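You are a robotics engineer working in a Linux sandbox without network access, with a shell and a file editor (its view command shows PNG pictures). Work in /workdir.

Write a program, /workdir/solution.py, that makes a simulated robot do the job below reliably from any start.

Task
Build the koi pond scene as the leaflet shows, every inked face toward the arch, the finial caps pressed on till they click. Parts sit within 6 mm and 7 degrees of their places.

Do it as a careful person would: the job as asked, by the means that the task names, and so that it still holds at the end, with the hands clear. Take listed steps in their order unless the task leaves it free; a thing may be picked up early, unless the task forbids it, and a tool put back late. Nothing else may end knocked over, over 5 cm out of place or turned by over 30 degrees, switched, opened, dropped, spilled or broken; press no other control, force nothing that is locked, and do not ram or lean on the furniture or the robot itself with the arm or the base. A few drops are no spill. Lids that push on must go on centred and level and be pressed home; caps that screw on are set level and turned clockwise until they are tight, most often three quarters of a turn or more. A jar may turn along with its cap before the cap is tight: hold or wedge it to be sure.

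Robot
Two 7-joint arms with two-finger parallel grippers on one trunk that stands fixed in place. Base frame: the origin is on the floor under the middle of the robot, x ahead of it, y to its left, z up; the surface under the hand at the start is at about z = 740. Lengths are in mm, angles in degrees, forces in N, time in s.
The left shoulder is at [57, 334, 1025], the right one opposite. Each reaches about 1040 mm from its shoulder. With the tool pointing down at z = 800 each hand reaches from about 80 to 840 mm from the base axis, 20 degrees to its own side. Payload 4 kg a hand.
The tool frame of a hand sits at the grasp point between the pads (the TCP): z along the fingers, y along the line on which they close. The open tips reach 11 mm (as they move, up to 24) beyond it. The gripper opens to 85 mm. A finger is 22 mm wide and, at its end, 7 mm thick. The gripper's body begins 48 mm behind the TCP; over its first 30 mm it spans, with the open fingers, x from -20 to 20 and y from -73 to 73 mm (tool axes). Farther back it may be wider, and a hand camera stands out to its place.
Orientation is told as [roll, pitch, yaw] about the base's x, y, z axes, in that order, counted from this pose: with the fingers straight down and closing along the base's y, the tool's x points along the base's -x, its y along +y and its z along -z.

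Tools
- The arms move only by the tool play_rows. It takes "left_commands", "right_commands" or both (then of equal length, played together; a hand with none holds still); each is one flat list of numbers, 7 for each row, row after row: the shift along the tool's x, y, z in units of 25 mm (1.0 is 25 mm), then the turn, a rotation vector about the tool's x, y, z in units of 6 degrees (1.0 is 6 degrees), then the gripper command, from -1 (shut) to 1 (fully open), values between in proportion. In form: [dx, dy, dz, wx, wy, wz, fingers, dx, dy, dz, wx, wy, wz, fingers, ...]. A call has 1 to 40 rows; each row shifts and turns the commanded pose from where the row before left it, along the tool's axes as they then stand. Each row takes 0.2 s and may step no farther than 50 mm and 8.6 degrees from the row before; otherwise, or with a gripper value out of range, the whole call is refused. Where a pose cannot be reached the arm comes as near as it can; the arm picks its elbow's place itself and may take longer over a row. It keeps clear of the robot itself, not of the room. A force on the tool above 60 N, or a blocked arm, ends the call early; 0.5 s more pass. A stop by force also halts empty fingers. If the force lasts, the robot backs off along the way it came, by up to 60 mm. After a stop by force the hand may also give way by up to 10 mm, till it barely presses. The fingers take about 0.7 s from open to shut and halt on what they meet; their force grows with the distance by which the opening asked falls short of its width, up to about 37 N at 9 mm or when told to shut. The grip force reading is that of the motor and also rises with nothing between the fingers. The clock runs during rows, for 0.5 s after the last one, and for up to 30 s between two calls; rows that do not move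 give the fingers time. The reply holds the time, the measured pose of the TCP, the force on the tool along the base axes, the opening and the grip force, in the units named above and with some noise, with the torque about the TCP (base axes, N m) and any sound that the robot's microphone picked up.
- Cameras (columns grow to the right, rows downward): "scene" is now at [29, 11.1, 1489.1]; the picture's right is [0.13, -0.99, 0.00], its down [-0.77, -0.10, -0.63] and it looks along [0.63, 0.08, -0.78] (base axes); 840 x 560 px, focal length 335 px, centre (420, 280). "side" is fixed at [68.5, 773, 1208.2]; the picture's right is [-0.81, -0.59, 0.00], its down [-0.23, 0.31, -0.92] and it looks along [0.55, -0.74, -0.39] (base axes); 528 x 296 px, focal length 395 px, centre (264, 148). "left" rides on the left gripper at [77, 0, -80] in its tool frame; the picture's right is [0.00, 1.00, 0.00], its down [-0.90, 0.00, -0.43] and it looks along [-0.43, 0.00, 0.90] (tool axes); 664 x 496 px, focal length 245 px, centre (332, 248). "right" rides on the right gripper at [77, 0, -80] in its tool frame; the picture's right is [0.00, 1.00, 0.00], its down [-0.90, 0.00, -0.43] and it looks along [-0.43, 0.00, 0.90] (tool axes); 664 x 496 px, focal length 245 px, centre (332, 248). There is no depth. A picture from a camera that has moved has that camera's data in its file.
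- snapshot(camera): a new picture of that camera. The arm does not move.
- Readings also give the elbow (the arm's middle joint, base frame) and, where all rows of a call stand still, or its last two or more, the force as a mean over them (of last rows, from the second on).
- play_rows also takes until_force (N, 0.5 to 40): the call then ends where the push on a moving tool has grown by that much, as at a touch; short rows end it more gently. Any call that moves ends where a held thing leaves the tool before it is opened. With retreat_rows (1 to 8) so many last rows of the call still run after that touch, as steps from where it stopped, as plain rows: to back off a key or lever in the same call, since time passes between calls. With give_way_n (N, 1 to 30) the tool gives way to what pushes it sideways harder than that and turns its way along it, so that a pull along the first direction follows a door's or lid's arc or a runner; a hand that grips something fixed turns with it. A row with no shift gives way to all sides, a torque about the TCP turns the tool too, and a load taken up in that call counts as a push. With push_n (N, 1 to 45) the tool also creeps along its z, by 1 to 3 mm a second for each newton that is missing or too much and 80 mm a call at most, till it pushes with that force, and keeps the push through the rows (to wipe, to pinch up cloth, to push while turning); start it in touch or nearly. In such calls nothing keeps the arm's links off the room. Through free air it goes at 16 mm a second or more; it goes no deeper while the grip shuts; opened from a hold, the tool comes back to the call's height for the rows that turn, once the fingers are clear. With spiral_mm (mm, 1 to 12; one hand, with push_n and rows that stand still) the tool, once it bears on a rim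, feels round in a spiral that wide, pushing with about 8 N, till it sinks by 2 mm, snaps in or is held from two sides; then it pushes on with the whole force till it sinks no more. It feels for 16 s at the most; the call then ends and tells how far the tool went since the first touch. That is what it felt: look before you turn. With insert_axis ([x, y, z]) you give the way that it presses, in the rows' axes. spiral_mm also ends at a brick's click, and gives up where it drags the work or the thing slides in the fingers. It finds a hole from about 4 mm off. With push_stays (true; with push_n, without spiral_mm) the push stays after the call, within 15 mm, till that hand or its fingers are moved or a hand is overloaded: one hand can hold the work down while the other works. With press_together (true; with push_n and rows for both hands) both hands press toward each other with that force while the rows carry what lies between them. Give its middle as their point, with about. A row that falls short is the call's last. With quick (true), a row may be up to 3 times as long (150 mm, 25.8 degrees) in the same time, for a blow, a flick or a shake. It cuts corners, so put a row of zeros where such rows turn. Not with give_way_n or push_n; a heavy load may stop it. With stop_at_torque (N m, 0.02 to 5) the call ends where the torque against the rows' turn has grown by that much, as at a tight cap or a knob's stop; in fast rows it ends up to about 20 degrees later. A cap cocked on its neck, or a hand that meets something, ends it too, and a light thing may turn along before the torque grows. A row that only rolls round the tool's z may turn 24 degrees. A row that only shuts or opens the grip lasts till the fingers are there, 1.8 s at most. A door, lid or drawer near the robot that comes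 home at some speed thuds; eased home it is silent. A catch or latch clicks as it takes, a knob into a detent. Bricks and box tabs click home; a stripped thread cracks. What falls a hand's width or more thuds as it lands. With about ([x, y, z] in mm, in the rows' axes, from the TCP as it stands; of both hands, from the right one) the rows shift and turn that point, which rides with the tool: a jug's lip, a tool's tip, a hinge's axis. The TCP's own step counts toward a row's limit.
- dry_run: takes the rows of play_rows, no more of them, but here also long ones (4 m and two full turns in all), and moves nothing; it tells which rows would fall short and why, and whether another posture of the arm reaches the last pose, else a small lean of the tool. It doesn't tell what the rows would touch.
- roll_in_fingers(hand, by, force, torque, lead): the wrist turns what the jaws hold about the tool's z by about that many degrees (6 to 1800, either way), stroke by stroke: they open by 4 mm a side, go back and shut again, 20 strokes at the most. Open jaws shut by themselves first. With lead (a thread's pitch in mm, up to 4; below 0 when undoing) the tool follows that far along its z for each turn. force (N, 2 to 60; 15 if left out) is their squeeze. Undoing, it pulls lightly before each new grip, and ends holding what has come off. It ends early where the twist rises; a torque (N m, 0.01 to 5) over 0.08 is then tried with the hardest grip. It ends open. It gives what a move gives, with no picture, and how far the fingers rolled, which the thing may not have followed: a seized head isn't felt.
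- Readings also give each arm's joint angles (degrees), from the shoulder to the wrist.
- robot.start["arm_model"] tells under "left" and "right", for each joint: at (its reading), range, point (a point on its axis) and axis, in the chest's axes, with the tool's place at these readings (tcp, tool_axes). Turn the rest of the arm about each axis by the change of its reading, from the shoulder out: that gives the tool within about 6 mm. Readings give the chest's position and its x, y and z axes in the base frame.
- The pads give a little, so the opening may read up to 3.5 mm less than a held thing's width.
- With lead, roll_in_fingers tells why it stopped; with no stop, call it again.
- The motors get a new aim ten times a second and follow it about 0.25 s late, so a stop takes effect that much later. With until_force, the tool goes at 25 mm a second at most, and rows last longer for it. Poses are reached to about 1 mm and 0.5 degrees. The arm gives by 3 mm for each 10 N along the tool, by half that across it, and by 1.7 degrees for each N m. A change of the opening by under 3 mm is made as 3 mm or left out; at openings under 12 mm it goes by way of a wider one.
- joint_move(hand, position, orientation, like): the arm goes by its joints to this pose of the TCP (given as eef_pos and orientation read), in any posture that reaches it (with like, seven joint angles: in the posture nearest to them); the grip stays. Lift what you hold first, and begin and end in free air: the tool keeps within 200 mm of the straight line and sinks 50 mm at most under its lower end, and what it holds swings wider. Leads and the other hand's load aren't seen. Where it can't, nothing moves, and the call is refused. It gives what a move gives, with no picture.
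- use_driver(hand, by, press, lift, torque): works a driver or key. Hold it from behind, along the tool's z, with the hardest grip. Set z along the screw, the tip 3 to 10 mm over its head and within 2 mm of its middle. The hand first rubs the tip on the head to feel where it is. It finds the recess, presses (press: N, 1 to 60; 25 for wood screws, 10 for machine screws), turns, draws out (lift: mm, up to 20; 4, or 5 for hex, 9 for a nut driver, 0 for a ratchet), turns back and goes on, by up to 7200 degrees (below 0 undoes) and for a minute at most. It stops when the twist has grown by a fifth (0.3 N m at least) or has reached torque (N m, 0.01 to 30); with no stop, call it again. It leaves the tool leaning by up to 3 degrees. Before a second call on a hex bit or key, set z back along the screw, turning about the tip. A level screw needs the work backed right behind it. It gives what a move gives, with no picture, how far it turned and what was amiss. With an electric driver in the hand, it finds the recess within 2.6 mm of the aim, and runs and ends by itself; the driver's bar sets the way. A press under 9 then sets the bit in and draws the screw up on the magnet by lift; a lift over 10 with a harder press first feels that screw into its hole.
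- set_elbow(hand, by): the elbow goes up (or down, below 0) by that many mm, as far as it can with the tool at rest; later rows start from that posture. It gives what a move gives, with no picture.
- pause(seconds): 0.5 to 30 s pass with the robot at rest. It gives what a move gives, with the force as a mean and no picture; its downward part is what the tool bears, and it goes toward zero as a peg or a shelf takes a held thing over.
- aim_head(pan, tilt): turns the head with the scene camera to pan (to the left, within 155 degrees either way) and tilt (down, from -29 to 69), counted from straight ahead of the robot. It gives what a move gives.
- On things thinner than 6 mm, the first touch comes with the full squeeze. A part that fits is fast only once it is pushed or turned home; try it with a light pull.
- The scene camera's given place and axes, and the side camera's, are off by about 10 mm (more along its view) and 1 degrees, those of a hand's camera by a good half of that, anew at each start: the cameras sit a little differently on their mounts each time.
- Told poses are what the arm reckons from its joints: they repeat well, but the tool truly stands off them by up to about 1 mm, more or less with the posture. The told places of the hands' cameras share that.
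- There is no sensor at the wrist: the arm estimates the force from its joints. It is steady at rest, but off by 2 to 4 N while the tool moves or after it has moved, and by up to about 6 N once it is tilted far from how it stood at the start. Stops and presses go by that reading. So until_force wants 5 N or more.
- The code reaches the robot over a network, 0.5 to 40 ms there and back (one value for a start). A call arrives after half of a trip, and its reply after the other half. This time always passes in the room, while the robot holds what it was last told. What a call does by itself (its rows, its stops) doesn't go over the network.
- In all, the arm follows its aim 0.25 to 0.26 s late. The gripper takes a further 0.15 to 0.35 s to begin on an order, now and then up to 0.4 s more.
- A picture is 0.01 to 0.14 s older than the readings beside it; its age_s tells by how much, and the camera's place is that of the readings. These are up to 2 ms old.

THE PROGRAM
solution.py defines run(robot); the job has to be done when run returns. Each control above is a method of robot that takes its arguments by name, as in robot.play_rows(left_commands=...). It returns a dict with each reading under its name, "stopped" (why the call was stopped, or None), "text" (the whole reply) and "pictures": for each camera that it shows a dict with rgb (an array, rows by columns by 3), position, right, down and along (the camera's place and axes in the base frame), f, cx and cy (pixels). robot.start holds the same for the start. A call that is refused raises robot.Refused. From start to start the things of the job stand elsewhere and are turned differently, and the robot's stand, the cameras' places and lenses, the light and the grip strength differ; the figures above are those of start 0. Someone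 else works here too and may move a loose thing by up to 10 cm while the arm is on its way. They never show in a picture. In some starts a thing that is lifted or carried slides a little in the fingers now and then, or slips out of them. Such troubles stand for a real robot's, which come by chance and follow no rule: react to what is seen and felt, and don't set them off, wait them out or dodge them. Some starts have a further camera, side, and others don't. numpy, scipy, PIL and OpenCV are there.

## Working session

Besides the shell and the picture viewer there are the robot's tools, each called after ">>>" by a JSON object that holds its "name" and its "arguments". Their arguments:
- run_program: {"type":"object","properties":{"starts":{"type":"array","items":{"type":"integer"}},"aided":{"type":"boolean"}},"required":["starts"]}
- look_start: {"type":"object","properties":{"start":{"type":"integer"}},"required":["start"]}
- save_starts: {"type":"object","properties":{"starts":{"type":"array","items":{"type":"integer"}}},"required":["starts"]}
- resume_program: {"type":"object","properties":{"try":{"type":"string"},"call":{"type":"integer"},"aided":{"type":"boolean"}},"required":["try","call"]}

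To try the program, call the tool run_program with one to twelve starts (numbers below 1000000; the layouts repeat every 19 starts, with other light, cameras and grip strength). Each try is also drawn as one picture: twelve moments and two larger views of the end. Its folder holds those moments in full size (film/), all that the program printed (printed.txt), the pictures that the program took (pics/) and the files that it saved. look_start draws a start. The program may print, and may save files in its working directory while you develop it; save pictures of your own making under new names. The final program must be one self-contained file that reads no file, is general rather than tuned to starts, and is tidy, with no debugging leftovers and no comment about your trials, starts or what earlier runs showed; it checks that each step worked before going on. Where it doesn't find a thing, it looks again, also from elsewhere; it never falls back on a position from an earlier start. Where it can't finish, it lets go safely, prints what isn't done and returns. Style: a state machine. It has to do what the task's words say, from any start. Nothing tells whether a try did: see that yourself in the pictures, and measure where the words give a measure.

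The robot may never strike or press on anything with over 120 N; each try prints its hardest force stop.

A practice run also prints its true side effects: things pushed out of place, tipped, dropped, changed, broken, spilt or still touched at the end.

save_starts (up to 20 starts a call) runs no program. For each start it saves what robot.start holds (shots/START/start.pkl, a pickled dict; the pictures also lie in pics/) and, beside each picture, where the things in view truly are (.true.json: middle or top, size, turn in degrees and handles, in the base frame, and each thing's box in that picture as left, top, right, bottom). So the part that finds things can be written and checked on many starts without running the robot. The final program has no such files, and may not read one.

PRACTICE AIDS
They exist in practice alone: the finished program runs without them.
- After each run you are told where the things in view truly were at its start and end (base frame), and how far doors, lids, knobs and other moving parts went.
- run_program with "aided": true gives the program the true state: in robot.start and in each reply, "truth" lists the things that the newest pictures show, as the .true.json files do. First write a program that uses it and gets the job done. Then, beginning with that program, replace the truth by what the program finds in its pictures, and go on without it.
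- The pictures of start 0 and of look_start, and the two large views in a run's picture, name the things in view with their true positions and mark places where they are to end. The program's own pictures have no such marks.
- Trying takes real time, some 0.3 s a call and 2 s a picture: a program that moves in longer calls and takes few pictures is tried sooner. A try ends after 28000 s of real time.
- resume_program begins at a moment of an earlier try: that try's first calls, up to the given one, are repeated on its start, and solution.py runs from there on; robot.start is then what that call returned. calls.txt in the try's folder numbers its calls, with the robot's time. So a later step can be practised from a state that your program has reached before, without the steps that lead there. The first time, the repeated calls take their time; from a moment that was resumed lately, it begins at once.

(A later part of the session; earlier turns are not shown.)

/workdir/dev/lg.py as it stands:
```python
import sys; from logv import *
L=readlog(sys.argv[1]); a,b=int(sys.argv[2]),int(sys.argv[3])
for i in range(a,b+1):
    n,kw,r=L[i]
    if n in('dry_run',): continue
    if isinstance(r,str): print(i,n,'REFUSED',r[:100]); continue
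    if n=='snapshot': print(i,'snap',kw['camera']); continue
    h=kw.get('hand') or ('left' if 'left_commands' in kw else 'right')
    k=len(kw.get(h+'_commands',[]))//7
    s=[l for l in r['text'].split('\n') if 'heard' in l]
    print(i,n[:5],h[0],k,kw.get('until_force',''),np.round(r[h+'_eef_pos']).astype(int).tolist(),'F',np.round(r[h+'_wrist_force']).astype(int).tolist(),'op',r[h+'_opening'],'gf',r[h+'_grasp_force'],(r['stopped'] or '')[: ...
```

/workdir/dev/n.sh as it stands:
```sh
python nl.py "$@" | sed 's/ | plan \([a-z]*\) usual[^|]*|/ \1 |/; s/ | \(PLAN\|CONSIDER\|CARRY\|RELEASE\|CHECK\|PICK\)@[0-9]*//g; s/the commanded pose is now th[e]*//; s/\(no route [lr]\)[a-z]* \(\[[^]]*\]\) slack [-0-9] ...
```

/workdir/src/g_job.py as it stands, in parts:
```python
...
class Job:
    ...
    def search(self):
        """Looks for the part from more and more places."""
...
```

View /workdir/runs/031_start44/film.png

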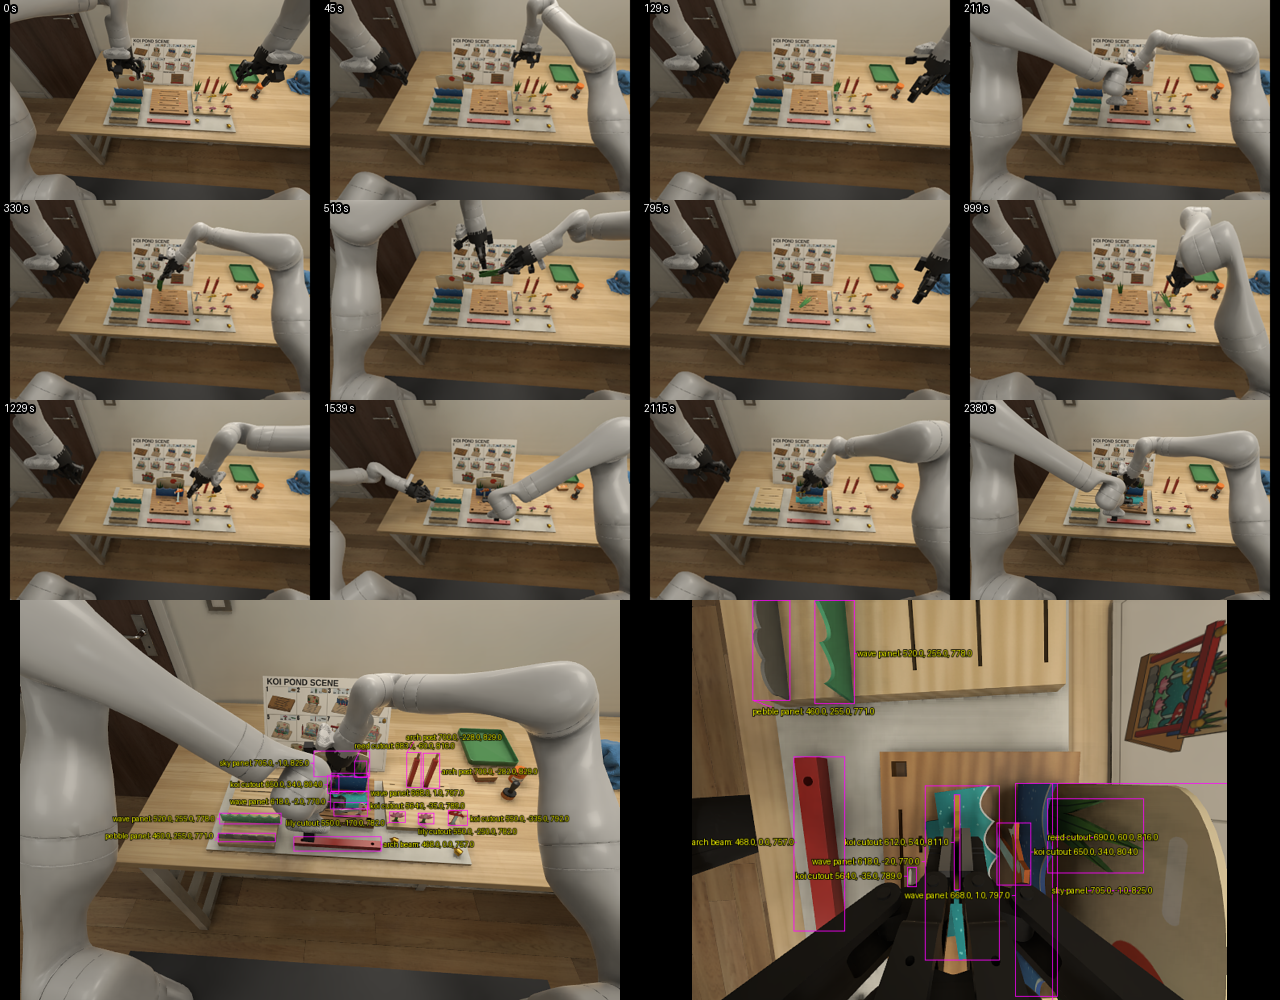

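```bash
cd /workdir/dev; sh n.sh 031_start44 575 1800 | sed 's/ | ELBOW [a-z]*//g; s/ | no route [lr] \[[^]]*\]/ nr/g; s/ | unrolled [a-z]*/ U/g' | cut -c1-620
```

```text
 | seek reed 4 0.19 [-6.7 -86 75 57 -136 -97] low 42.5 | seek reed 4 0.30 [139 -281 115 121 30 77] low 91.2
575 SEARCH right reed U U | seek reed 4 0.23 [-0.5 44 -26 46 -17 26] low -19.5 | seek reed 4 0.29 [61 -249 130 117 27 87] low 118.2 U U | seek reed 4 0.62 [-48 48 1.5 32 86 -28] low 18.9 | plan right edges w 29.8 off 0 tips [-0.8 0 46] z [0 0 -1] part [-48 48 1.5 30 86 -30] 0.66
632 PRESENT right reed | DROPPED right reed [-51 42 45] op 0.0
636 RECOVER right reed the right reed slipped out
636 LOCATE right reed U | seek reed 4 0.65 [-39 40 -2.5 52 78 -0.1] low 1.4 | plan right edges w 28.9 off 0 tips [0.9 0 40] z [0 0 -1] part [-40 38 1.5 108 -33 108] 0.52
666 PRESENT right reed U | seek reed 2 0.65 [-42 -5.1 177 17 -30 -89] low 182.7
680 PRESENT right reed nr | right {} row 1: the held thing left the tool;  [] F [2.8, 1.3, -2.0] op 0.0 z 1028.7
689 RECOVER right reed the right reed slipped out
689 LOCATE right reed | seek reed 4 0.64 [-32 -242 5.5 -61 -29 -131] low 15.5 | plan right faces -28 w 3.0 off 0 tips [0 2.5 87] z [-0.4 -0.7 -0.6] part [-32 -242 5.5 -61 -29 -131] | SWING right U A U 0.66 I 0.58 0.58 0.58
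746 LOCATE sky 0.86 left A U 0.80 I 0.69 0.69 0.55
784 LOCATE blue wave 0.94 left A 0.76 I 0.85 0.84 0.45
817 LOCATE orange koi 0.58 right | DROPPED orange koi [-25 -52 34] op 0.0
835 RECOVER orange koi the orange koi slipped out
835 LOCATE orange koi | seek orange koi 4 0.86 [-18 -52 12 1.9 45 2.9] low 20.5 | plan left edges w 10.0 off 0 tips [-1.5 0 30] z [0.7 0.1 -0.7] part [-18 -52 12 1.9 45 2.9] U 0.89
866 PRESENT orange koi U U | seek orange koi 2 0.96 [-68 6.4 116 -0.9 18 -90] low 122.1 | HAND_OVER@883 A 0.83 I 0.85 0.86 0.61
912 LOCATE white koi 0.76 right | DROPPED white koi [12 -138 34] op 0.0
930 RECOVER white koi the white koi slipped out
930 LOCATE white koi U U | seek white koi 4 0.63 [13 -128 0 -68 -0.7 -3.5] low 8.4 | plan right faces w 3.0 off -6.5 tips [0 -3.9 54] z [0.1 0.6 -0.8] part [13 -128 0 -68 -0.7 -3.5]
962 PRESENT white koi | seek white koi 2 0.78 [-60 -12 117 -16 -0.8 -1.1] low 121.7 | HAND_OVER@973 A 0.86 I 0.87 0.87 0.58
1002 LOCATE teal wave 0.92 left A 0.74 I 0.84 0.81 0.31
1034 LOCATE yellow koi 0.56 right | DROPPED yellow koi [-18 -5 35] op 0.0
1052 RECOVER yellow koi the yellow koi slipped out
1052 LOCATE yellow koi | seek yellow koi 4 0.83 [-16 -5.4 13 -1 23 5.8] low 19.8 | plan right faces -28 w 3.0 off 0 tips [0 -5.6 55] z [-0.4 0.2 -0.9] part [-16 -5.4 13 -1 23 5.8] A | REORIENT@1086 | seek sky 1 0.83 [91 -0.9 -0.5 0 0 -3.8] low 6.0 0.68 0.67 0.69 0.64 0.71 0.65 0.79 | seek beam 1 0.62 [-161 -12 -20 0 0 3.2] low -0.0 | seek cap 1 0.81 [-156 -354 -11 -31 86 31] low -1.2 | seek cap 1 0.62 [-137 -182 -10 -53 78 53] low 0.0 | seek cap 1 0.00 [-71 99 -20 0 0 1.2] low -0.2 | FOLLOW@1117 A 0.83 I A 0.83 I A 0.86 I | REORIENT@1147 | FOLLOW@1154 A 0.84 I A 0.83 I A 0.84 I A 0.86 I A 0.82 I A 0.84 I
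1212 RECOVER yellow koi the yellow koi does not go in A 0.85 I A 0.82 I A 0.83 I | REORIENT@1243 | FOLLOW@1250 A 0.84 I A 0.83 I A 0.82 I A 0.81 I A 0.77 I A 0.71 I
1314 RECOVER yellow koi the yellow koi does not go in | REORIENT@1314 | FOLLOW@1321
1321 PRESENT yellow koi | seek yellow koi 2 0.73 [-68 16 141 73 -0.2 0.4] low 150.0 | HAND_OVER@1335 U
1346 PRESENT yellow koi | seek yellow koi 2 0.73 [-70 -9.6 127 -14 0.8 1.8] low 131.9 | HAND_OVER@1357 U A U 0.77 I A 0.78 I A 0.77 I | REORIENT@1398 | FOLLOW@1405 A 0.75 I A 0.80 I A 0.77 I A 0.77 I A 0.80 I A 0.79 I
1465 RECOVER yellow koi the yellow koi does not go in A 0.79 I A 0.75 I A 0.76 I | REORIENT@1495 | FOLLOW@1502 A 0.77 I A 0.78 I A 0.77 I A 0.76 I A 0.78 I A 0.77 I
1562 RECOVER yellow koi the yellow koi does not go in
1562 PRESENT yellow koi U | seek yellow koi 2 0.92 [-69 18 157 -3.6 146 -103] low 136.2 | HAND_OVER@1581
1590 PRESENT yellow koi | seek yellow koi 2 0.89 [-69 9.8 251 0.9 61 -167] low 256.2 | HAND_OVER@1602 nr
1627 RECOVER yellow koi there is no way to the seat of the yellow koi | REORIENT@1627 | FOLLOW@1635 nr
1649 RECOVER yellow koi there is no way to the seat of the yellow koi
1649 PRESENT yellow koi nr
1661 RECOVER yellow koi the yellow koi cannot be held out
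1661 PRESENT yellow koi | seek yellow koi 2 0.90 [-69 20 149 -2.9 127 -126] low 140.7 | HAND_OVER@1671 nr U nr | SWING right
1702 PRESENT yellow koi | seek yellow koi 2 0.92 [-68 6.8 130 0.9 46 -173] low 134.3 | HAND_OVER@1713 U A U 0.76 I A 0.71 I | BUDGET@1749
```

```bash
cd /workdir; awk '$1>=125 && $1<=165' runs/031_start44/notes.txt | cut -c1-220 | grep -v "  look" | head -50
```

```text
 128  153.0     seek reed 4 0.67 [  42.39 -166.05    8.98   -2.52   35.55   -9.1 ] low 16.6 real 175
 128  153.0 PLAN left reed  real 175
 128  153.0   plan right faces -28 w 3.0 off -6.5 tips [ 0.   -2.83 78.9 ] z [-0.44  0.5  -0.75] part [  42.39 -166.05    8.98   -2.52   35.55   -9.1 ]
 128  153.0 PICK left reed  real 183
 132  174.0     play_rows right {'until_force': 12} None [] F [2.6, 1.7, 0.1] op 29.9 z 863.5 q [ -8  60 -32  53   7  69  55]
 133  175.5     grip right 0 9.7 41.8
 134  178.0 CONSIDER left reed [  13.52 -232.37   34.07   -8.43   10.61  -21.39] real 208
 134  178.0   about 0
 134  178.0 CARRY left reed [  13.52 -232.37   34.07   -8.43   10.61  -21.39] real 208
 139  187.0 ALIGN left reed [ 0.51  0.68 28.94  0.08 -0.26 -0.15] real 220
 145  191.9     match reed 1 0.73 [57.37 58.29 26.18 -2.29 -0.22 -0.15]
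 145  191.9   gauge slide [ 0.   -2.58 -2.73 -2.38 -0.   -0.  ] at [ 0.37 -1.71 26.18 -2.29 -0.22 -0.15]
 145  191.9 INSERT left reed [ 0.37 -1.71 26.18 -2.29 -0.22 -0.15] real 229
 147  195.3     play_rows right {'until_force': 6} stopped in row 8 (right hand): the force on the tool changed by as much as was asked; the  [] F [0.5, 0.9, -0.1] op 5.0 z 880.8 q [  4  63 -41  53   7  58  66]
 148  196.8 ALIGN left reed [ 0.16 -0.04 27.07 -0.19 -0.14  0.4 ] real 235
 152  198.9     match reed 1 0.67 [57.17 59.82 24.36 -0.33 -0.13  0.42]
 152  198.9   gauge slide [-0.   -3.04 -5.48 -2.61  0.   -0.  ] at [ 0.17 -0.18 24.36 -0.33 -0.13  0.42]
 152  198.9 INSERT left reed [ 0.17 -0.18 24.36 -0.33 -0.13  0.42] real 240
 154  202.5     play_rows right {'until_force': 6} stopped in row 9 (right hand): the force on the tool changed by as much as was asked; the  [] F [0.7, 1.1, 0.2] op 5.0 z 880.6 q [  4  63 -42  53   7  57  66]
 156  203.5     match reed 1 0.73 [57.58 60.24  8.48  0.42  0.29 -0.21]
 156  203.5   gauge slide [-0.   -2.78 -4.75 -2.47  0.   -0.  ] at [ 0.58  0.24  8.48  0.42  0.29 -0.21]
 157  205.1 ALIGN left reed [ 0.53  0.74 27.58  0.42  0.21 -0.17] real 251
 161  207.2     match reed 1 0.72 [57.58 60.54 27.84  0.18  0.3  -0.25]
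 161  207.2   gauge slide [-0.   -2.94 -4.03 -2.71  0.   -0.  ] at [ 0.58  0.54 27.84  0.18  0.3  -0.25]
 161  207.2 INSERT left reed [ 0.58  0.54 27.84  0.18  0.3  -0.25] real 255
 164  211.3     play_rows right {'until_force': 6} stopped in row 8 (right hand): the force on the tool changed by as much as was asked; the  [] F [0.1, 2.6, 1.2] op 5.0 z 880.7 q [  4  62 -41  54   7  57  65]
 165  212.8 REORIENT left reed [-1.17 -0.17 27.8  -0.32 -0.29 -0.23] real 265
```

```bash
cd /workdir; awk '$1>=1052 && $1<=1090' runs/031_start44/notes.txt | cut -c1-220 | head -40; cd dev; python lg.py ../runs/031_start44 1072 1084 | cut -c1-220; grep -n "HOLES\b" ../src/b_vis.py | head -3; grep -n -A4 "^SLOTS\|^HOLES\|^SOCKETS" ../src/*.py | cut -c1-220
```

```text
1052 1586.9 DROPPED yellow koi [-18.  -5.  35.] op 0.0
1052 1586.9 RECOVER yellow koi the yellow koi slipped out  real 1939
1052 1586.9 LOCATE yellow koi  real 1939
1057 1592.9   look right #158 151 158 [614.4    0.49 768.38  -0.04] err [-0.2   0.35  0.01] q [ 15  66 -69  36  52 104 131]
1061 1596.4   look right #159 136 159 [614.41   0.5  768.38  -0.04] err [-0.32  0.41 -0.32] q [-12  60 -84  84  63  75 164]
1065 1600.5   look right #160 144 159 [614.4    0.5  768.38  -0.04] err [-0.35  0.46 -0.27] q [ 26  34 -34 106  65  46  79]
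1069 1604.8   look right #161 147 159 [614.39   0.48 768.38  -0.04] err [-0.28  0.49 -0.05] q [ 33  54 -30  49  36  86  68]
1069 1604.8     seek yellow koi 4 0.83 [-16.35  -5.42  12.88  -0.98  22.97   5.76] low 19.8 real 1963
1069 1604.8 PLAN yellow koi  real 1963
1069 1604.8   plan right faces -28 w 3.0 off 0 tips [ 0.   -5.61 55.02] z [-0.4   0.22 -0.89] part [-16.35  -5.42  12.88  -0.98  22.97   5.76]
1069 1604.8 PICK yellow koi  real 1979
1072 1635.9     play_rows right {'until_force': 12} None [] F [-0.5, -0.2, 0.6] op 29.9 z 854.7 q [  8  53 -33  69  20  53  51]
1073 1641.6     grip right 0 9.7 41.9
1074 1643.9 CONSIDER yellow koi [ 36.21 -54.64  36.2   -0.9   -4.33  -1.43] real 2001
1074 1643.9   about 0
1074 1643.9 CARRY yellow koi [ 36.21 -54.64  36.2   -0.9   -4.33  -1.43] real 2002
1079 1650.1 ALIGN yellow koi [ 1.91 -0.55 27.29 -0.19 -0.27 -0.08] real 2009
1081 1651.1   look right #162 0 96 [614.39   0.48 768.38  -0.04] err [-0.36  0.48 -0.19] q [ 13  54 -35  63  18  60  49]
1086 1657.0   look left #163 7 159 [614.39   0.48 768.38  -0.04] err [-0.09  0.15 -0.21] q [ 18  33 -43 116  82  48  64]
1086 1657.0 REORIENT yellow koi [ 1.81 -0.45 27.09 -0.19 -0.27 -0.08] real 2017
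1072 play_ r 8 12 [625, -15, 855] F [0, 0, 1] op 29.9 gf 0.1 
1073 play_ r 2  [624, -15, 856] F [-3, 0, 3] op 9.7 gf 41.9 
1074 play_ r 8  [626, -15, 883] F [1, 1, 0] op 6.1 gf 41.8 
1076 play_ r 4  [626, -15, 950] F [1, 2, -3] op 6.1 gf 41.9 
1077 play_ r 4  [597, -15, 949] F [2, 1, -2] op 6.1 gf 41.5 
1078 play_ r 5  [597, 39, 949] F [0, 0, -1] op 6.1 gf 42.4 
1079 play_ r 5  [597, 38, 874] F [0, 2, -2] op 6.1 gf 41.8 
1080 pause r 0  [597, 38, 874] F [0, 2, -2] op 6.1 gf 42.1 
1081 snap right
1083 play_ l 9  [484, 51, 896] F [-1, 1, 0] op 11.9 gf 0.0 
1084 play_ l 2  [484, 51, 897] F [-1, 0, 0] op 85.3 gf 0.0 
78:HOLES = ([((4 - row) * PITCH, 0.0, 3.7, 121.2) for row in range(0, 9, 2)]
86:    for k, (x, y, dx, dy) in enumerate(HOLES):
109:    for x, y, dx, dy in HOLES:
../src/b_vis.py:77:SOCKETS = [(-76.0, 99.0), (-76.0, -99.0)]
../src/b_vis.py:78:HOLES = ([((4 - row) * PITCH, 0.0, 3.7, 121.2) for row in range(0, 9, 2)]
../src/b_vis.py-79-         + [((4 - row) * PITCH, s * y, 3.7, 17.2) for row, y in ((1, 60), (3, 32), (5, 50), (7, 26)) for s in (1, -1)]
../src/b_vis.py-80-         + [(x, y, 14.8, 14.8) for x, y in SOCKETS])
../src/b_vis.py-81-
../src/b_vis.py-82-
```

```bash
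cd /workdir/dev; cat t20.py; python t20.py | cut -c1-200 | tail -50; awk '$1>=655 && $1<=689' ../runs/031_start44/notes.txt | cut -c1-200 | grep -v "  look"; python lg.py ../runs/031_start44 658 689 | cut -c1-120
```

```text
import glob,re
for f in sorted(glob.glob('/workdir/runs/0[23]*/notes.txt')):
    L=open(f).read().split('\n'); name=''
    for i,l in enumerate(L):
        w=l.split()
        if len(w)>3 and w[2]=='PLAN': name=' '.join(w[3:5]).replace(' real','')
        if ' plan ' in l and ' edges ' in l:
            m=re.search(r'w ([\d.]+) off (\S+) tips \[([^]]*)\]',l); out=''; t0=None
            for k in L[i+1:]:
                u=k.split()
                if len(u)<3: continue
                if u[2]=='grip' and u[4]=='0' and t0 is None: out+='op %s '%u[5]; t0=float(u[1])
                elif 'gauge slide' in k and 'slide' not in out: out+='slide %s '%re.search(r'slide \[([^]]*)\]',k).group(1).split()
                elif u[2]=='grip' and u[4]=='0': out+='HANDED after %.0f'%(float(u[1])-t0); break
                elif u[2]=='RECOVER' and ('slipped' in k or 'missed' in k or 'met' in k or 'reach' in k): out+=re.search(r'slipped|missed|met|reach',k).group(0).upper()+(' after %.0f'%(float(u[1])-t0) if t0 else ''); break
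                elif u[2]=='PLAN': out+='replan'; break
            print(f.split('/')[3][:3],name.ljust(12),m.group(1),m.group(2),[round(float(x)) for x in m.group(3).split()[1:]],out.replace("'",''))
020 left lily    16.0 0 [0, -14] op 16.0 slide [-2.88, 0.35, 0.43, -0.41, -9.94, 2.65] HANDED after 61
024 red koi      77.2 0 [13, 25] op 77.5 slide [-3.4, -0.35, -1.21, 0.64, -0.15, 0.66] HANDED after 51
026 blue wave    77.2 0 [-23, 25] op 76.1 slide [-5.52, -0.72, -0.72, 0.55, 2.23, 0.38] HANDED after 52
026 teal wave    66.0 0 [-8, 20] op 66.0 slide [-3.34, -0.14, -0.82, 0.37, 1.38, 0.22] HANDED after 59
026 left lily    44.0 0 [0, 25] MET
026 left lily    44.0 0 [0, 25] MET
026 pebbles      38.5 0 [3, 6] op 37.9 slide [4.81, -0.05, 0.1, -0.61, -0.57, 179.61] HANDED after 58
026 left lily    8.1 0 [-28, 27] op 0.0 MISSED after 3
026 left lily    8.1 0 [-28, 27] op 0.0 MISSED after 3
026 left lily    20.0 0 [0, 4] op 22.1 slide [-1.27, 0.8, 1.36, -2.45, 6.73, -6.4] HANDED after 31
028 left reed    33.7 0 [0, 70] op 0.0 MISSED after 3
028 left reed    33.3 0 [0, 67] op 32.1 slide [-1.83, 0.53, 9.43, 0.47, -0.53, -2.7] HANDED after 37
028 green wave   36.5 0 [-77, 18] op 36.8 slide [6.37, -1.33, 1.94, 0.5, 2.72, 0.21] HANDED after 45
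029 yellow koi   14.6 0 [32, 36] op 0.0 MISSED after 3
029 yellow koi   77.2 0 [-16, 25] op 77.6 slide [-5.54, -1.55, 0.74, -0.15, 1.05, 0.15] HANDED after 48
029 green wave   36.5 0 [77, 18] op 0.0 MISSED after 3
029 green wave   36.5 0 [77, 18] op 0.0 MISSED after 3
029 left lily    8.1 0 [-28, 27] op 0.0 MISSED after 3
029 left lily    44.0 0 [0, 28] MET
029 left lily    44.0 0 [0, 40] MET
029 left lily    8.1 0 [-28, 27] op 0.0 MISSED after 3
029 left lily    44.0 0 [0, 25] MET
029 left lily    44.0 0 [0, 25] MET
030 left reed    34.1 6.5 [0, 73] op 34.3 slide [-2.28, -5.5, -2.31, -3.01, -0.45, 3.07] HANDED after 62
030 white koi    27.4 0 [-9, 41] op 26.5 slide [0.74, -5.17, 1.49, -6.05, 0.77, 0.13] SLIPPED after 37
030 white koi    27.4 0 [-9, 41] op 0.0 MISSED after 3
030 white koi    27.4 0 [-9, 41] op 26.9 slide [-0.9, -6.57, 1.18, -6.87, -0.15, -0.13] SLIPPED after 38
030 red koi      27.4 0 [-9, 23] op 0.0 MISSED after 3
030 red koi      27.4 0 [-9, 23] op 26.9 SLIPPED after 13
030 green wave   50.0 0 [-50, 12] op 50.3 slide [2.88, 0.36, -0.06, -1.91, -0.53, 179.87] HANDED after 63
030 left lily    44.0 0 [0, 25] op 44.5 slide [-4.07, 0.51, -12.13, 1.74, 2.08, 1.35] HANDED after 42
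030 right lily   59.3 0 [1, 16] op 52.7 SLIPPED after 2
030 right lily   44.0 0 [0, 25] op 44.5 slide [1.69, 0.67, 0.51, 1.24, 6.35, 0.59] HANDED after 44
031 right reed   29.8 0 [0, 46] op 29.2 SLIPPED after 9
031 right reed   28.9 0 [0, 40] op 28.4 slide [3.12, -0.84, 10.81, -0.21, 2.42, 179.08] SLIPPED after 40
031 orange koi   10.0 0 [0, 30] op 10.1 slide [-6.2, 0.33, -1.23, 0.49, 0.52, -1.18] HANDED after 51
 657  931.8     seek reed 4 0.65 [-39.06  39.6   -2.53  51.56  77.63  -0.06] low 1.4 real 1227
 657  931.8 PLAN right reed  real 1227
 657  931.8   plan right edges  w 28.9 off 0 tips [ 0.87 -0.04 39.94] z [-0.  0. -1.] part [-39.71  38.14   1.5  107.8  -33.15 107.8 ]
 657  931.8 PICK right reed  real 1234
 661  948.2     match reed 1 0.52 [-39.83  38.4    1.48 107.07 -34.1  107.07]
 663  952.4     play_rows right {'until_force': 6} stopped in row 10 (right hand): the force on the tool changed by as much as was asked; the [] F [1.1, 1.7, 1.5] op 46.4 z 790.3 q [ 25  61 -17  56  1
 665  954.6     grip right 0 28.4 41.7
 666  956.5 CONSIDER right reed  real 1250
 666  956.5   about None
 666  956.5 PRESENT right reed  real 1250
 670  967.9     set_elbow right {'by': 400} None [] F [-2.0, 1.4, -2.6] op 28.1 z 975.2 q [  21   54   33   97   80 -104  175]
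 672  975.0     unrolled left
 680  981.6     seek reed 2 0.65 [-42.2   -5.1  177.35  16.57 -29.55 -89.42] low 182.7 real 1281
 680  981.6   gauge slide [  3.12  -0.84  10.81  -0.21   2.42 179.08] at [-99.53  55.6  177.63 -29.94 -14.84  89.21]
 680  981.6 PRESENT right reed  real 1281
 685  986.7     no route right [ -94.28 -250.52  260.  ] slack 219
 688  994.7     set_elbow right {'by': 400} None ['heard: thud'] F [1.9, 1.6, -2.6] op 0.0 z 1028.4 q [-15  26  16 114 106 -80 150]
 689  995.1     play_rows right {} stopped in row 1 (right hand): the held thing left the tool; the commanded pose is now the [] F [2.8, 1.3, -2.0] op 0.0 z 1028.7 q [-15  26  16 114 106 -79 148]
 689  995.1 RECOVER right reed the right reed slipped out  real 1296
 689  995.1 LOCATE right reed  real 1296
659 play_ r 4  [607, 17, 855] F [0, 2, 1] op 46.4 gf 0.1 
660 pause r 0  [608, 16, 855] F [0, 1, 0] op 46.4 gf 0.1 
661 snap right
662 play_ r 4  [608, 15, 816] F [2, 3, -1] op 46.4 gf 0.1 
663 play_ r 10 6 [607, 16, 790] F [1, 2, 2] op 46.4 gf 0.0 stopped in row 10 (right hand): the force on the tool changed
664 play_ r 1  [607, 16, 790] F [1, 2, 1] op 46.4 gf 0.5 
665 play_ r 2  [608, 16, 793] F [-1, 0, 3] op 28.4 gf 41.7 
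666 play_ r 7  [608, 16, 814] F [1, 2, -1] op 28.4 gf 41.5 
668 play_ r 4  [608, 15, 844] F [2, 1, 2] op 28.4 gf 41.9 
669 play_ r 21  [558, -21, 975] F [-2, 1, -3] op 28.1 gf 42.2 
670 set_e r 0  [558, -21, 975] F [-2, 1, -3] op 28.1 gf 42.1 
671 play_ l 15  [432, 380, 1089] F [-1, 0, -1] op 85.3 gf 0.0 
672 play_ l 15  [432, 380, 1089] F [-2, 0, 0] op 85.3 gf 0.2 
674 play_ l 8  [599, 94, 1053] F [0, 1, 0] op 85.3 gf 0.0 
675 pause r 0  [558, -21, 975] F [-2, 3, -3] op 28.1 gf 41.8 
676 snap left
678 play_ l 7  [524, 68, 1085] F [0, 1, -1] op 85.3 gf 0.1 
679 pause r 0  [558, -21, 975] F [-1, 3, -3] op 28.1 gf 42.1 
680 snap left
682 play_ l 9  [433, 381, 1089] F [-1, 0, 0] op 85.3 gf 0.0 
687 play_ r 8  [519, -251, 1029] F [2, 3, -2] op 28.1 gf 41.3 
688 set_e r 0  [519, -250, 1028] F [2, 2, -3] op 0.0 gf 33.5  heard: thud
689 play_ r 15  [519, -250, 1029] F [3, 1, -2] op 0.0 gf 34.3 stopped in row 1 (right hand): the held thing left the too
```

```bash
cd /workdir/dev; awk '$1>=1602 && $1<=1702' ../runs/031_start44/notes.txt | cut -c1-200 | grep -v "  look"; sed -n 95,217p ../src/c_arm.py
```

```text
1602 2221.9     seek yellow koi 2 0.89 [ -68.83    9.75  251.07    0.95   61.   -167.3 ] low 256.2 real 2716
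1602 2221.9   gauge slide [-1.42  2.11 -1.58  0.22  1.03 -0.62] at [ -49.83  -40.25  251.07    0.95   61.   -167.3 ]
1602 2221.9 HAND_OVER yellow koi  real 2716
1605 2229.2     set_elbow right {'by': 400} None [] F [0.4, 1.3, -1.8] op 22.7 z 1137.2 q [-155  -28 -148   70  -54   88   96]
1606 2230.1     grip right 23.000000000000014 22.7 0.1
1607 2233.2     play_rows right {'until_force': 8} None [] F [-0.1, 0.9, -0.6] op 22.7 z 1090.4 q [-147  -32 -141   75  -60   84  100]
1608 2234.5     grip right 0 3.2 37.1
1609 2235.8     grip left 14.9 14.8 0.0
1612 2241.8 CONSIDER yellow koi  real 2740
1612 2241.8   about 0
1612 2241.8 CARRY yellow koi [ -49.78  -39.49  250.67    1.18   61.01 -167.45] real 2740
1615 2241.8     no route right [-19.    29.15 104.19] slack 50
1618 2247.0     set_elbow right {'by': 400} None [] F [0.0, 1.1, -3.1] op 2.9 z 1027.5 q [-172  -30 -140   90  -53   91  131]
1627 2247.0 RECOVER yellow koi there is no way to the seat of the yellow koi [ -76.26 -274.75  186.99    1.19   60.86 -167.5 ] real 2753
1627 2247.0 REORIENT yellow koi [ -76.26 -274.75  186.99    1.19   60.86 -167.5 ] real 2753
1630 2248.8     set_elbow right {'by': 400} None [] F [-0.5, 1.2, -2.1] op 2.9 z 1027.7 q [-175  -29 -145   90  -51   90  130]
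1635 2255.7   FOLLOW False [629.4    3.53 768.37  -2.99]
1635 2255.7 CONSIDER yellow koi [ -76.57 -274.85  187.15    1.21   61.02 -167.5 ] real 2762
1635 2255.7   about 0
1635 2255.7 CARRY yellow koi [ -76.57 -274.85  187.15    1.21   61.02 -167.5 ] real 2762
1640 2258.4     no route right [-19.    29.15 104.19] slack 50
1649 2258.4 RECOVER yellow koi there is no way to the seat of the yellow koi [ -76.67 -274.86  187.25    1.21   61.02 -167.5 ] real 2776
1649 2258.4 PRESENT yellow koi [ -76.67 -274.86  187.25    1.21   61.02 -167.5 ] real 2776
1652 2258.4     no route right [-66.54 -56.46 188.7 ] slack 226
1661 2258.4 RECOVER yellow koi the yellow koi cannot be held out [ -76.67 -274.86  187.25    1.21   61.02 -167.5 ] real 2785
1661 2258.4 PRESENT yellow koi [ -76.67 -274.86  187.25    1.21   61.02 -167.5 ] real 2785
1671 2275.6     seek yellow koi 2 0.90 [ -69.01   19.67  149.06   -2.94  126.6  -126.34] low 140.7 real 2801
1671 2275.6   gauge slide [-0.79  0.99  1.21 -0.08  0.44 -0.66] at [ -50.01  -30.33  149.06   -2.94  126.6  -126.34]
1671 2275.6 HAND_OVER yellow koi [ -50.01  -30.33  149.06   -2.94  126.6  -126.34] real 2801
1674 2275.6     no route left [-69.24  43.82 218.98] slack 159
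1676 2284.6     unrolled left
1679 2288.3     grip left 23.000000000000014 23.8 0.1
1680 2291.4     play_rows left {'until_force': 8} None [] F [-0.7, 0.3, 2.3] op 23.8 z 938.0 q [   0   41  -30   82  -11   51 -104]
1681 2292.7     grip left 0 2.9 37.0
1682 2294.0     grip right 14.9 14.8 0.0
1686 2295.9     no route right [-170.93 -393.04  320.  ] slack 224
1689 2295.9     no route right [-193.74 -291.11  320.  ] slack 176
1692 2295.9     no route right [-217.39 -305.91  320.  ] slack 225
1695 2295.9     no route right [-213.81 -340.9   320.  ] slack 195
1698 2295.9     no route right [-170.93 -393.04  320.  ] slack 224
1701 2299.6     set_elbow right {'by': 400} None [] F [-0.6, 2.9, -3.6] op 14.8 z 1028.1 q [-175  -55 -149   94  -93  118  146]
1702 2306.1     joint_move right {} None [] F [0.7, 3.0, -0.6] op 14.8 z 1088.5 q [-47   7 -48  94  14  75 126]
1702 2306.1 CONSIDER yellow koi [ -48.88  -30.78  151.57   -1.61  126.32 -126.34] real 2839
1702 2306.1   about None
1702 2306.1 PRESENT yellow koi  real 2839
            J = np.vstack([np.radians(np.cross(axes, tool[:3, 3] - points)).T, 5 * axes.T])
            undo = J.T @ inv(J @ J.T + 0.02 * np.eye(6))
            ease = np.clip(low + 30 - q, 0, None) - np.clip(q - high + 30, 0, None) + (EASY - q) * np.eye(7)[2] * 0.3
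            step = undo @ miss + (ease - undo @ J @ ease) * (k < 20)
            q = np.clip(q + step / max(1, np.abs(step).max() / 25), low, high)
        return q, -1.0

    def best_posture(self, T):
        """The posture with the elbow up that reaches a pose most easily."""
        seeds = [np.r_[EASY[:4], wrist] for wrist in ((25, 70, 120), (25, 70, 0), (25, 70, -120), (-60, -50, 120), (-60, -50, -60))]
        return max((self.posture(T, q) for q in seeds), key=lambda found: min(found[1], 25) - 0.03 * norm((found[0] - EASY)[:6]))

    def stretch(self, T):
        """How far the wrist is from the shoulder at this tool pose."""
        return norm(put(T, (0, 0, -WRIST)) - self.shoulder)

    def slack(self, T):
        """How far the wrist then stays inside its reach."""
        distance = self.stretch(T)
        return min(distance - REACH[0], REACH[1] - distance)

    @property
    def wound(self):
        """Whether the shoulder or the wrist has wound itself up toward a limit."""
        q = self.read('joint angles')
        return q[1] < 0 or not -140 < q[2] < 60 or abs(q[4]) > 130

    def raise_elbow(self):
        """Brings the elbow up again if it has sunk inward, where it is in the other arm's way, or far outward."""
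        line, elbow = unit(put(self.told, (0, 0, -WRIST)) - self.shoulder), self.read('elbow') - self.shoulder
        left = np.cross((0, 0, 1), line)
        if not -20 < np.degrees(np.arctan2(self.side * elbow @ left, elbow @ np.cross(line, left))) < 100:
            self.rig.call('set_elbow', hand=self.name, by=400)

    def rows(self, start, targets, step, angle):
        """Rows that lead the tool along straight lines through told poses."""
        rows = []
        for target in targets:
            d, w = target[:3, 3] - start[:3, 3], turn_of(inv(start) @ target)
            n = int(max(1, np.ceil(norm(d) / step), np.ceil(norm(w) / angle)))
            for i in range(n):
                R = start[:3, :3] @ turn(w * i / n)
                rows.append([*(R.T @ d / n / 25), *(w / n / 6), np.clip(2 * self.width / OPEN - 1, -1, 1)])
            start = target
        return rows

    def commands(self, rows):
        return {f'{self.name}_commands': [float(v) for row in rows for v in row]}

    def play(self, rows, **options):
        """Plays rows; False if the robot stopped them."""
        for i in range(0, len(rows), 40):
            if self.rig.call('play_rows', **self.commands(rows[i:i + 40]), **options)['stopped']:
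                self.aim = self.told
                return False
        return True

    def go(self, target, step=40.0, angle=8.0, **options):
        """Moves straight to a true pose; False if the robot stopped on the way or fell short."""
        target = inv(self.error) @ target
        rows, self.aim = self.rows(self.aim, [target], step, angle), target
        done = self.play(rows, **options)
        distance, angle = apart(self.aim, self.told)
        if distance > 5 or angle > 2.5:
            self.aim = self.told
            return False
        return done

    def steer(self, target, **options):
        """Like go, but makes up for how far the arm now stands off its aim."""
        self.aim = self.told
        return self.go(target, **options)

    def swing(self, target, like):
        """Goes to a pose by the joints, into a posture like the given one."""
        angles = Rotation.from_matrix((target @ DOWN)[:3, :3]).as_euler('xyz', degrees=True)
        try:
            stopped = self.rig.call('joint_move', hand=self.name, position=target[:3, 3].tolist(),
                                    orientation=angles.tolist(), like=[float(v) for v in like])['stopped']
        except self.rig.robot.Refused:
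            return False
        self.aim = self.told
        return not stopped

    def can_go(self, targets):
        if min(self.slack(T) for T in targets) < -2:
            return False
        try:
            return 'fall short' not in self.rig.robot.dry_run(**self.commands(self.rows(self.aim, targets, 1000, 45)))['text']
        except self.rig.robot.Refused:
            return False

    def grip(self, width):
        self.width = width
        self.play(self.rows(self.aim, [self.aim] * 2, 1, 1))

    def look(self):
        """A picture from this hand, which also refines the calibration and the base's place."""
        self.rig.call('pause', seconds=0.5)
        view = View(self.rig.robot.snapshot(camera=self.name)['pictures'][self.name])
        view.hands = [(inv(arm.pose), hand_boxes(arm.opening)) for arm in self.rig.arms]
        self.rig.tracker.update(self, view)
        return view


class Rig:
    """The robot with its latest readings."""

    def __init__(self, robot):
        self.robot, self.state = robot, robot.start
        self.left, self.right = self.arms = Arm(self, 'left'), Arm(self, 'right')
        self.tracker = Tracker()
        self.clicks = 0

    def call(self, tool, **arguments):
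        self.state = getattr(self.robot, tool)(**arguments)
        self.clicks += any(sound in self.state['text'] for sound in ('click', 'snap'))
        return self.state

    def other(self, arm):
        return self.right if arm is self.left else self.left
```

```bash
cd /workdir; python - <<'E'
import re,glob
for f in sorted(glob.glob('runs/0[23]*/notes.txt')):
    n=w=0; ex=[]
    for l in open(f):
        m=re.search(r'look (\w+).* q \[([^]]*)\]',l)
        if m:
            q=list(map(int,m.group(2).split())); n+=1
            if q[1]<0 or not -140<q[2]<60 or abs(q[4])>130: w+=1; ex.append(l.split()[0]+m.group(1)[0])
    print(f,n,w,ex[:14])
E
awk '$1>=1562 && $1<=1603' runs/031_start44/notes.txt | cut -c1-200 | sed 's/#[0-9]* .* err/err/'
```

```text
runs/020_start22/notes.txt 128 43 ['66l', '70l', '162l', '166l', '170l', '176r', '202l', '209l', '213l', '218l', '234l', '255l', '305l', '309l']
runs/020_start30/notes.txt 210 73 ['88r', '110l', '116l', '120l', '145l', '198r', '202r', '217r', '222l', '226l', '231r', '233l', '237l', '246l']
runs/021_start0/notes.txt 0 0 []
runs/022_start29/notes.txt 152 3 ['195l', '202l', '206l']
runs/023_start32/notes.txt 112 16 ['70l', '79l', '103l', '107l', '111l', '137l', '141l', '145l', '150l', '544l', '551l', '575l', '582l', '620l']
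runs/024_start1/notes.txt 243 87 ['210r', '261r', '415l', '420l', '424l', '448l', '452l', '456l', '643r', '648r', '663r', '872r', '876r', '880r']
runs/025_start1/notes.txt 117 77 ['1066l', '1070l', '1088r', '1095r', '1125r', '1132l', '1137r', '1139l', '1144r', '1146l', '1157l', '1166r', '1172l', '1180r']
runs/026_start8/notes.txt 426 173 ['281r', '286r', '302r', '311l', '315l', '319l', '326r', '356l', '360l', '364l', '390l', '438l', '612r', '617r']
runs/027_start43/notes.txt 124 24 ['350l', '358l', '362l', '387l', '391l', '395l', '399l', '568l', '577l', '585l', '597l', '615l', '624l', '630l']
runs/028_start52/notes.txt 142 54 ['80r', '122l', '136r', '140r', '144r', '148r', '195r', '200r', '204r', '208r', '232l', '236l', '240l', '246l']
runs/029_start6/notes.txt 181 23 ['229l', '243l', '290l', '304l', '355l', '369l', '416l', '430l', '477l', '491l', '536l', '550l', '597l', '736l']
runs/030_start7/notes.txt 273 26 ['352l', '432l', '1185l', '1194l', '1201l', '1212l', '1225l', '1232l', '1239l', '1248l', '1258l', '1266l', '1283l', '1290l']
runs/031_start44/notes.txt 264 9 ['400l', '405l', '461l', '695r', '699r', '703r', '708r', '1597r', '1602r']
1562 2160.7 RECOVER yellow koi the yellow koi does not go in [-0.58 -0.37 27.8  -0.14  0.21  0.  ] real 2647
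1562 2160.7 PRESENT yellow koi [-0.58 -0.37 27.8  -0.14  0.21  0.  ] real 2647
1569 2176.3     unrolled right
1575 2183.4   look left err [-0.12 -0.16 -0.15] q [ -7  15 -54 127  96  21  80]
1581 2189.2   look left err [-0.31  0.01 -0.27] q [ 29  35 -42  76  49  79  83]
1581 2189.2     seek yellow koi 2 0.92 [ -69.47   18.28  157.08   -3.58  146.29 -102.73] low 136.2 real 2681
1581 2189.2   gauge slide [-0.36  2.26  0.46 -0.93  0.22 -0.09] at [ -50.47  -31.72  157.08   -3.58  146.29 -102.73]
1581 2189.2 HAND_OVER yellow koi [ -50.47  -31.72  157.08   -3.58  146.29 -102.73] real 2681
1584 2195.6     grip left 23.000000000000014 22.7 0.0
1585 2198.7     play_rows left {'until_force': 8} None [] F [-1.3, -0.6, 1.0] op 22.7 z 924.3 q [ 10  46 -38  69  20  66  46]
1586 2200.2     grip left 0 2.9 37.0
1587 2201.5     grip right 15.2 14.8 0.1
1590 2207.4 CONSIDER yellow koi [ -49.65  -33.31  159.27   -2.76  145.99 -102.38] real 2699
1590 2207.4   about None
1590 2207.4 PRESENT yellow koi  real 2699
1597 2216.8   look right err [-0.46  0.22 -0.09] q [ -72   -2 -114  110   26   30  141]
1600 2220.9     set_elbow right {'by': 400} None [] F [1.0, 1.7, -0.6] op 85.3 z 1167.2 q [-119  -23 -163   61   15   84  121]
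1602 2221.9   look right err [-0.52  0.27 -0.21] q [-119  -23 -163   61   15   84  121]
1602 2221.9     seek yellow koi 2 0.89 [ -68.83    9.75  251.07    0.95   61.   -167.3 ] low 256.2 real 2716
1602 2221.9   gauge slide [-1.42  2.11 -1.58  0.22  1.03 -0.62] at [ -49.83  -40.25  251.07    0.95   61.   -167.3 ]
1602 2221.9 HAND_OVER yellow koi  real 2716
```

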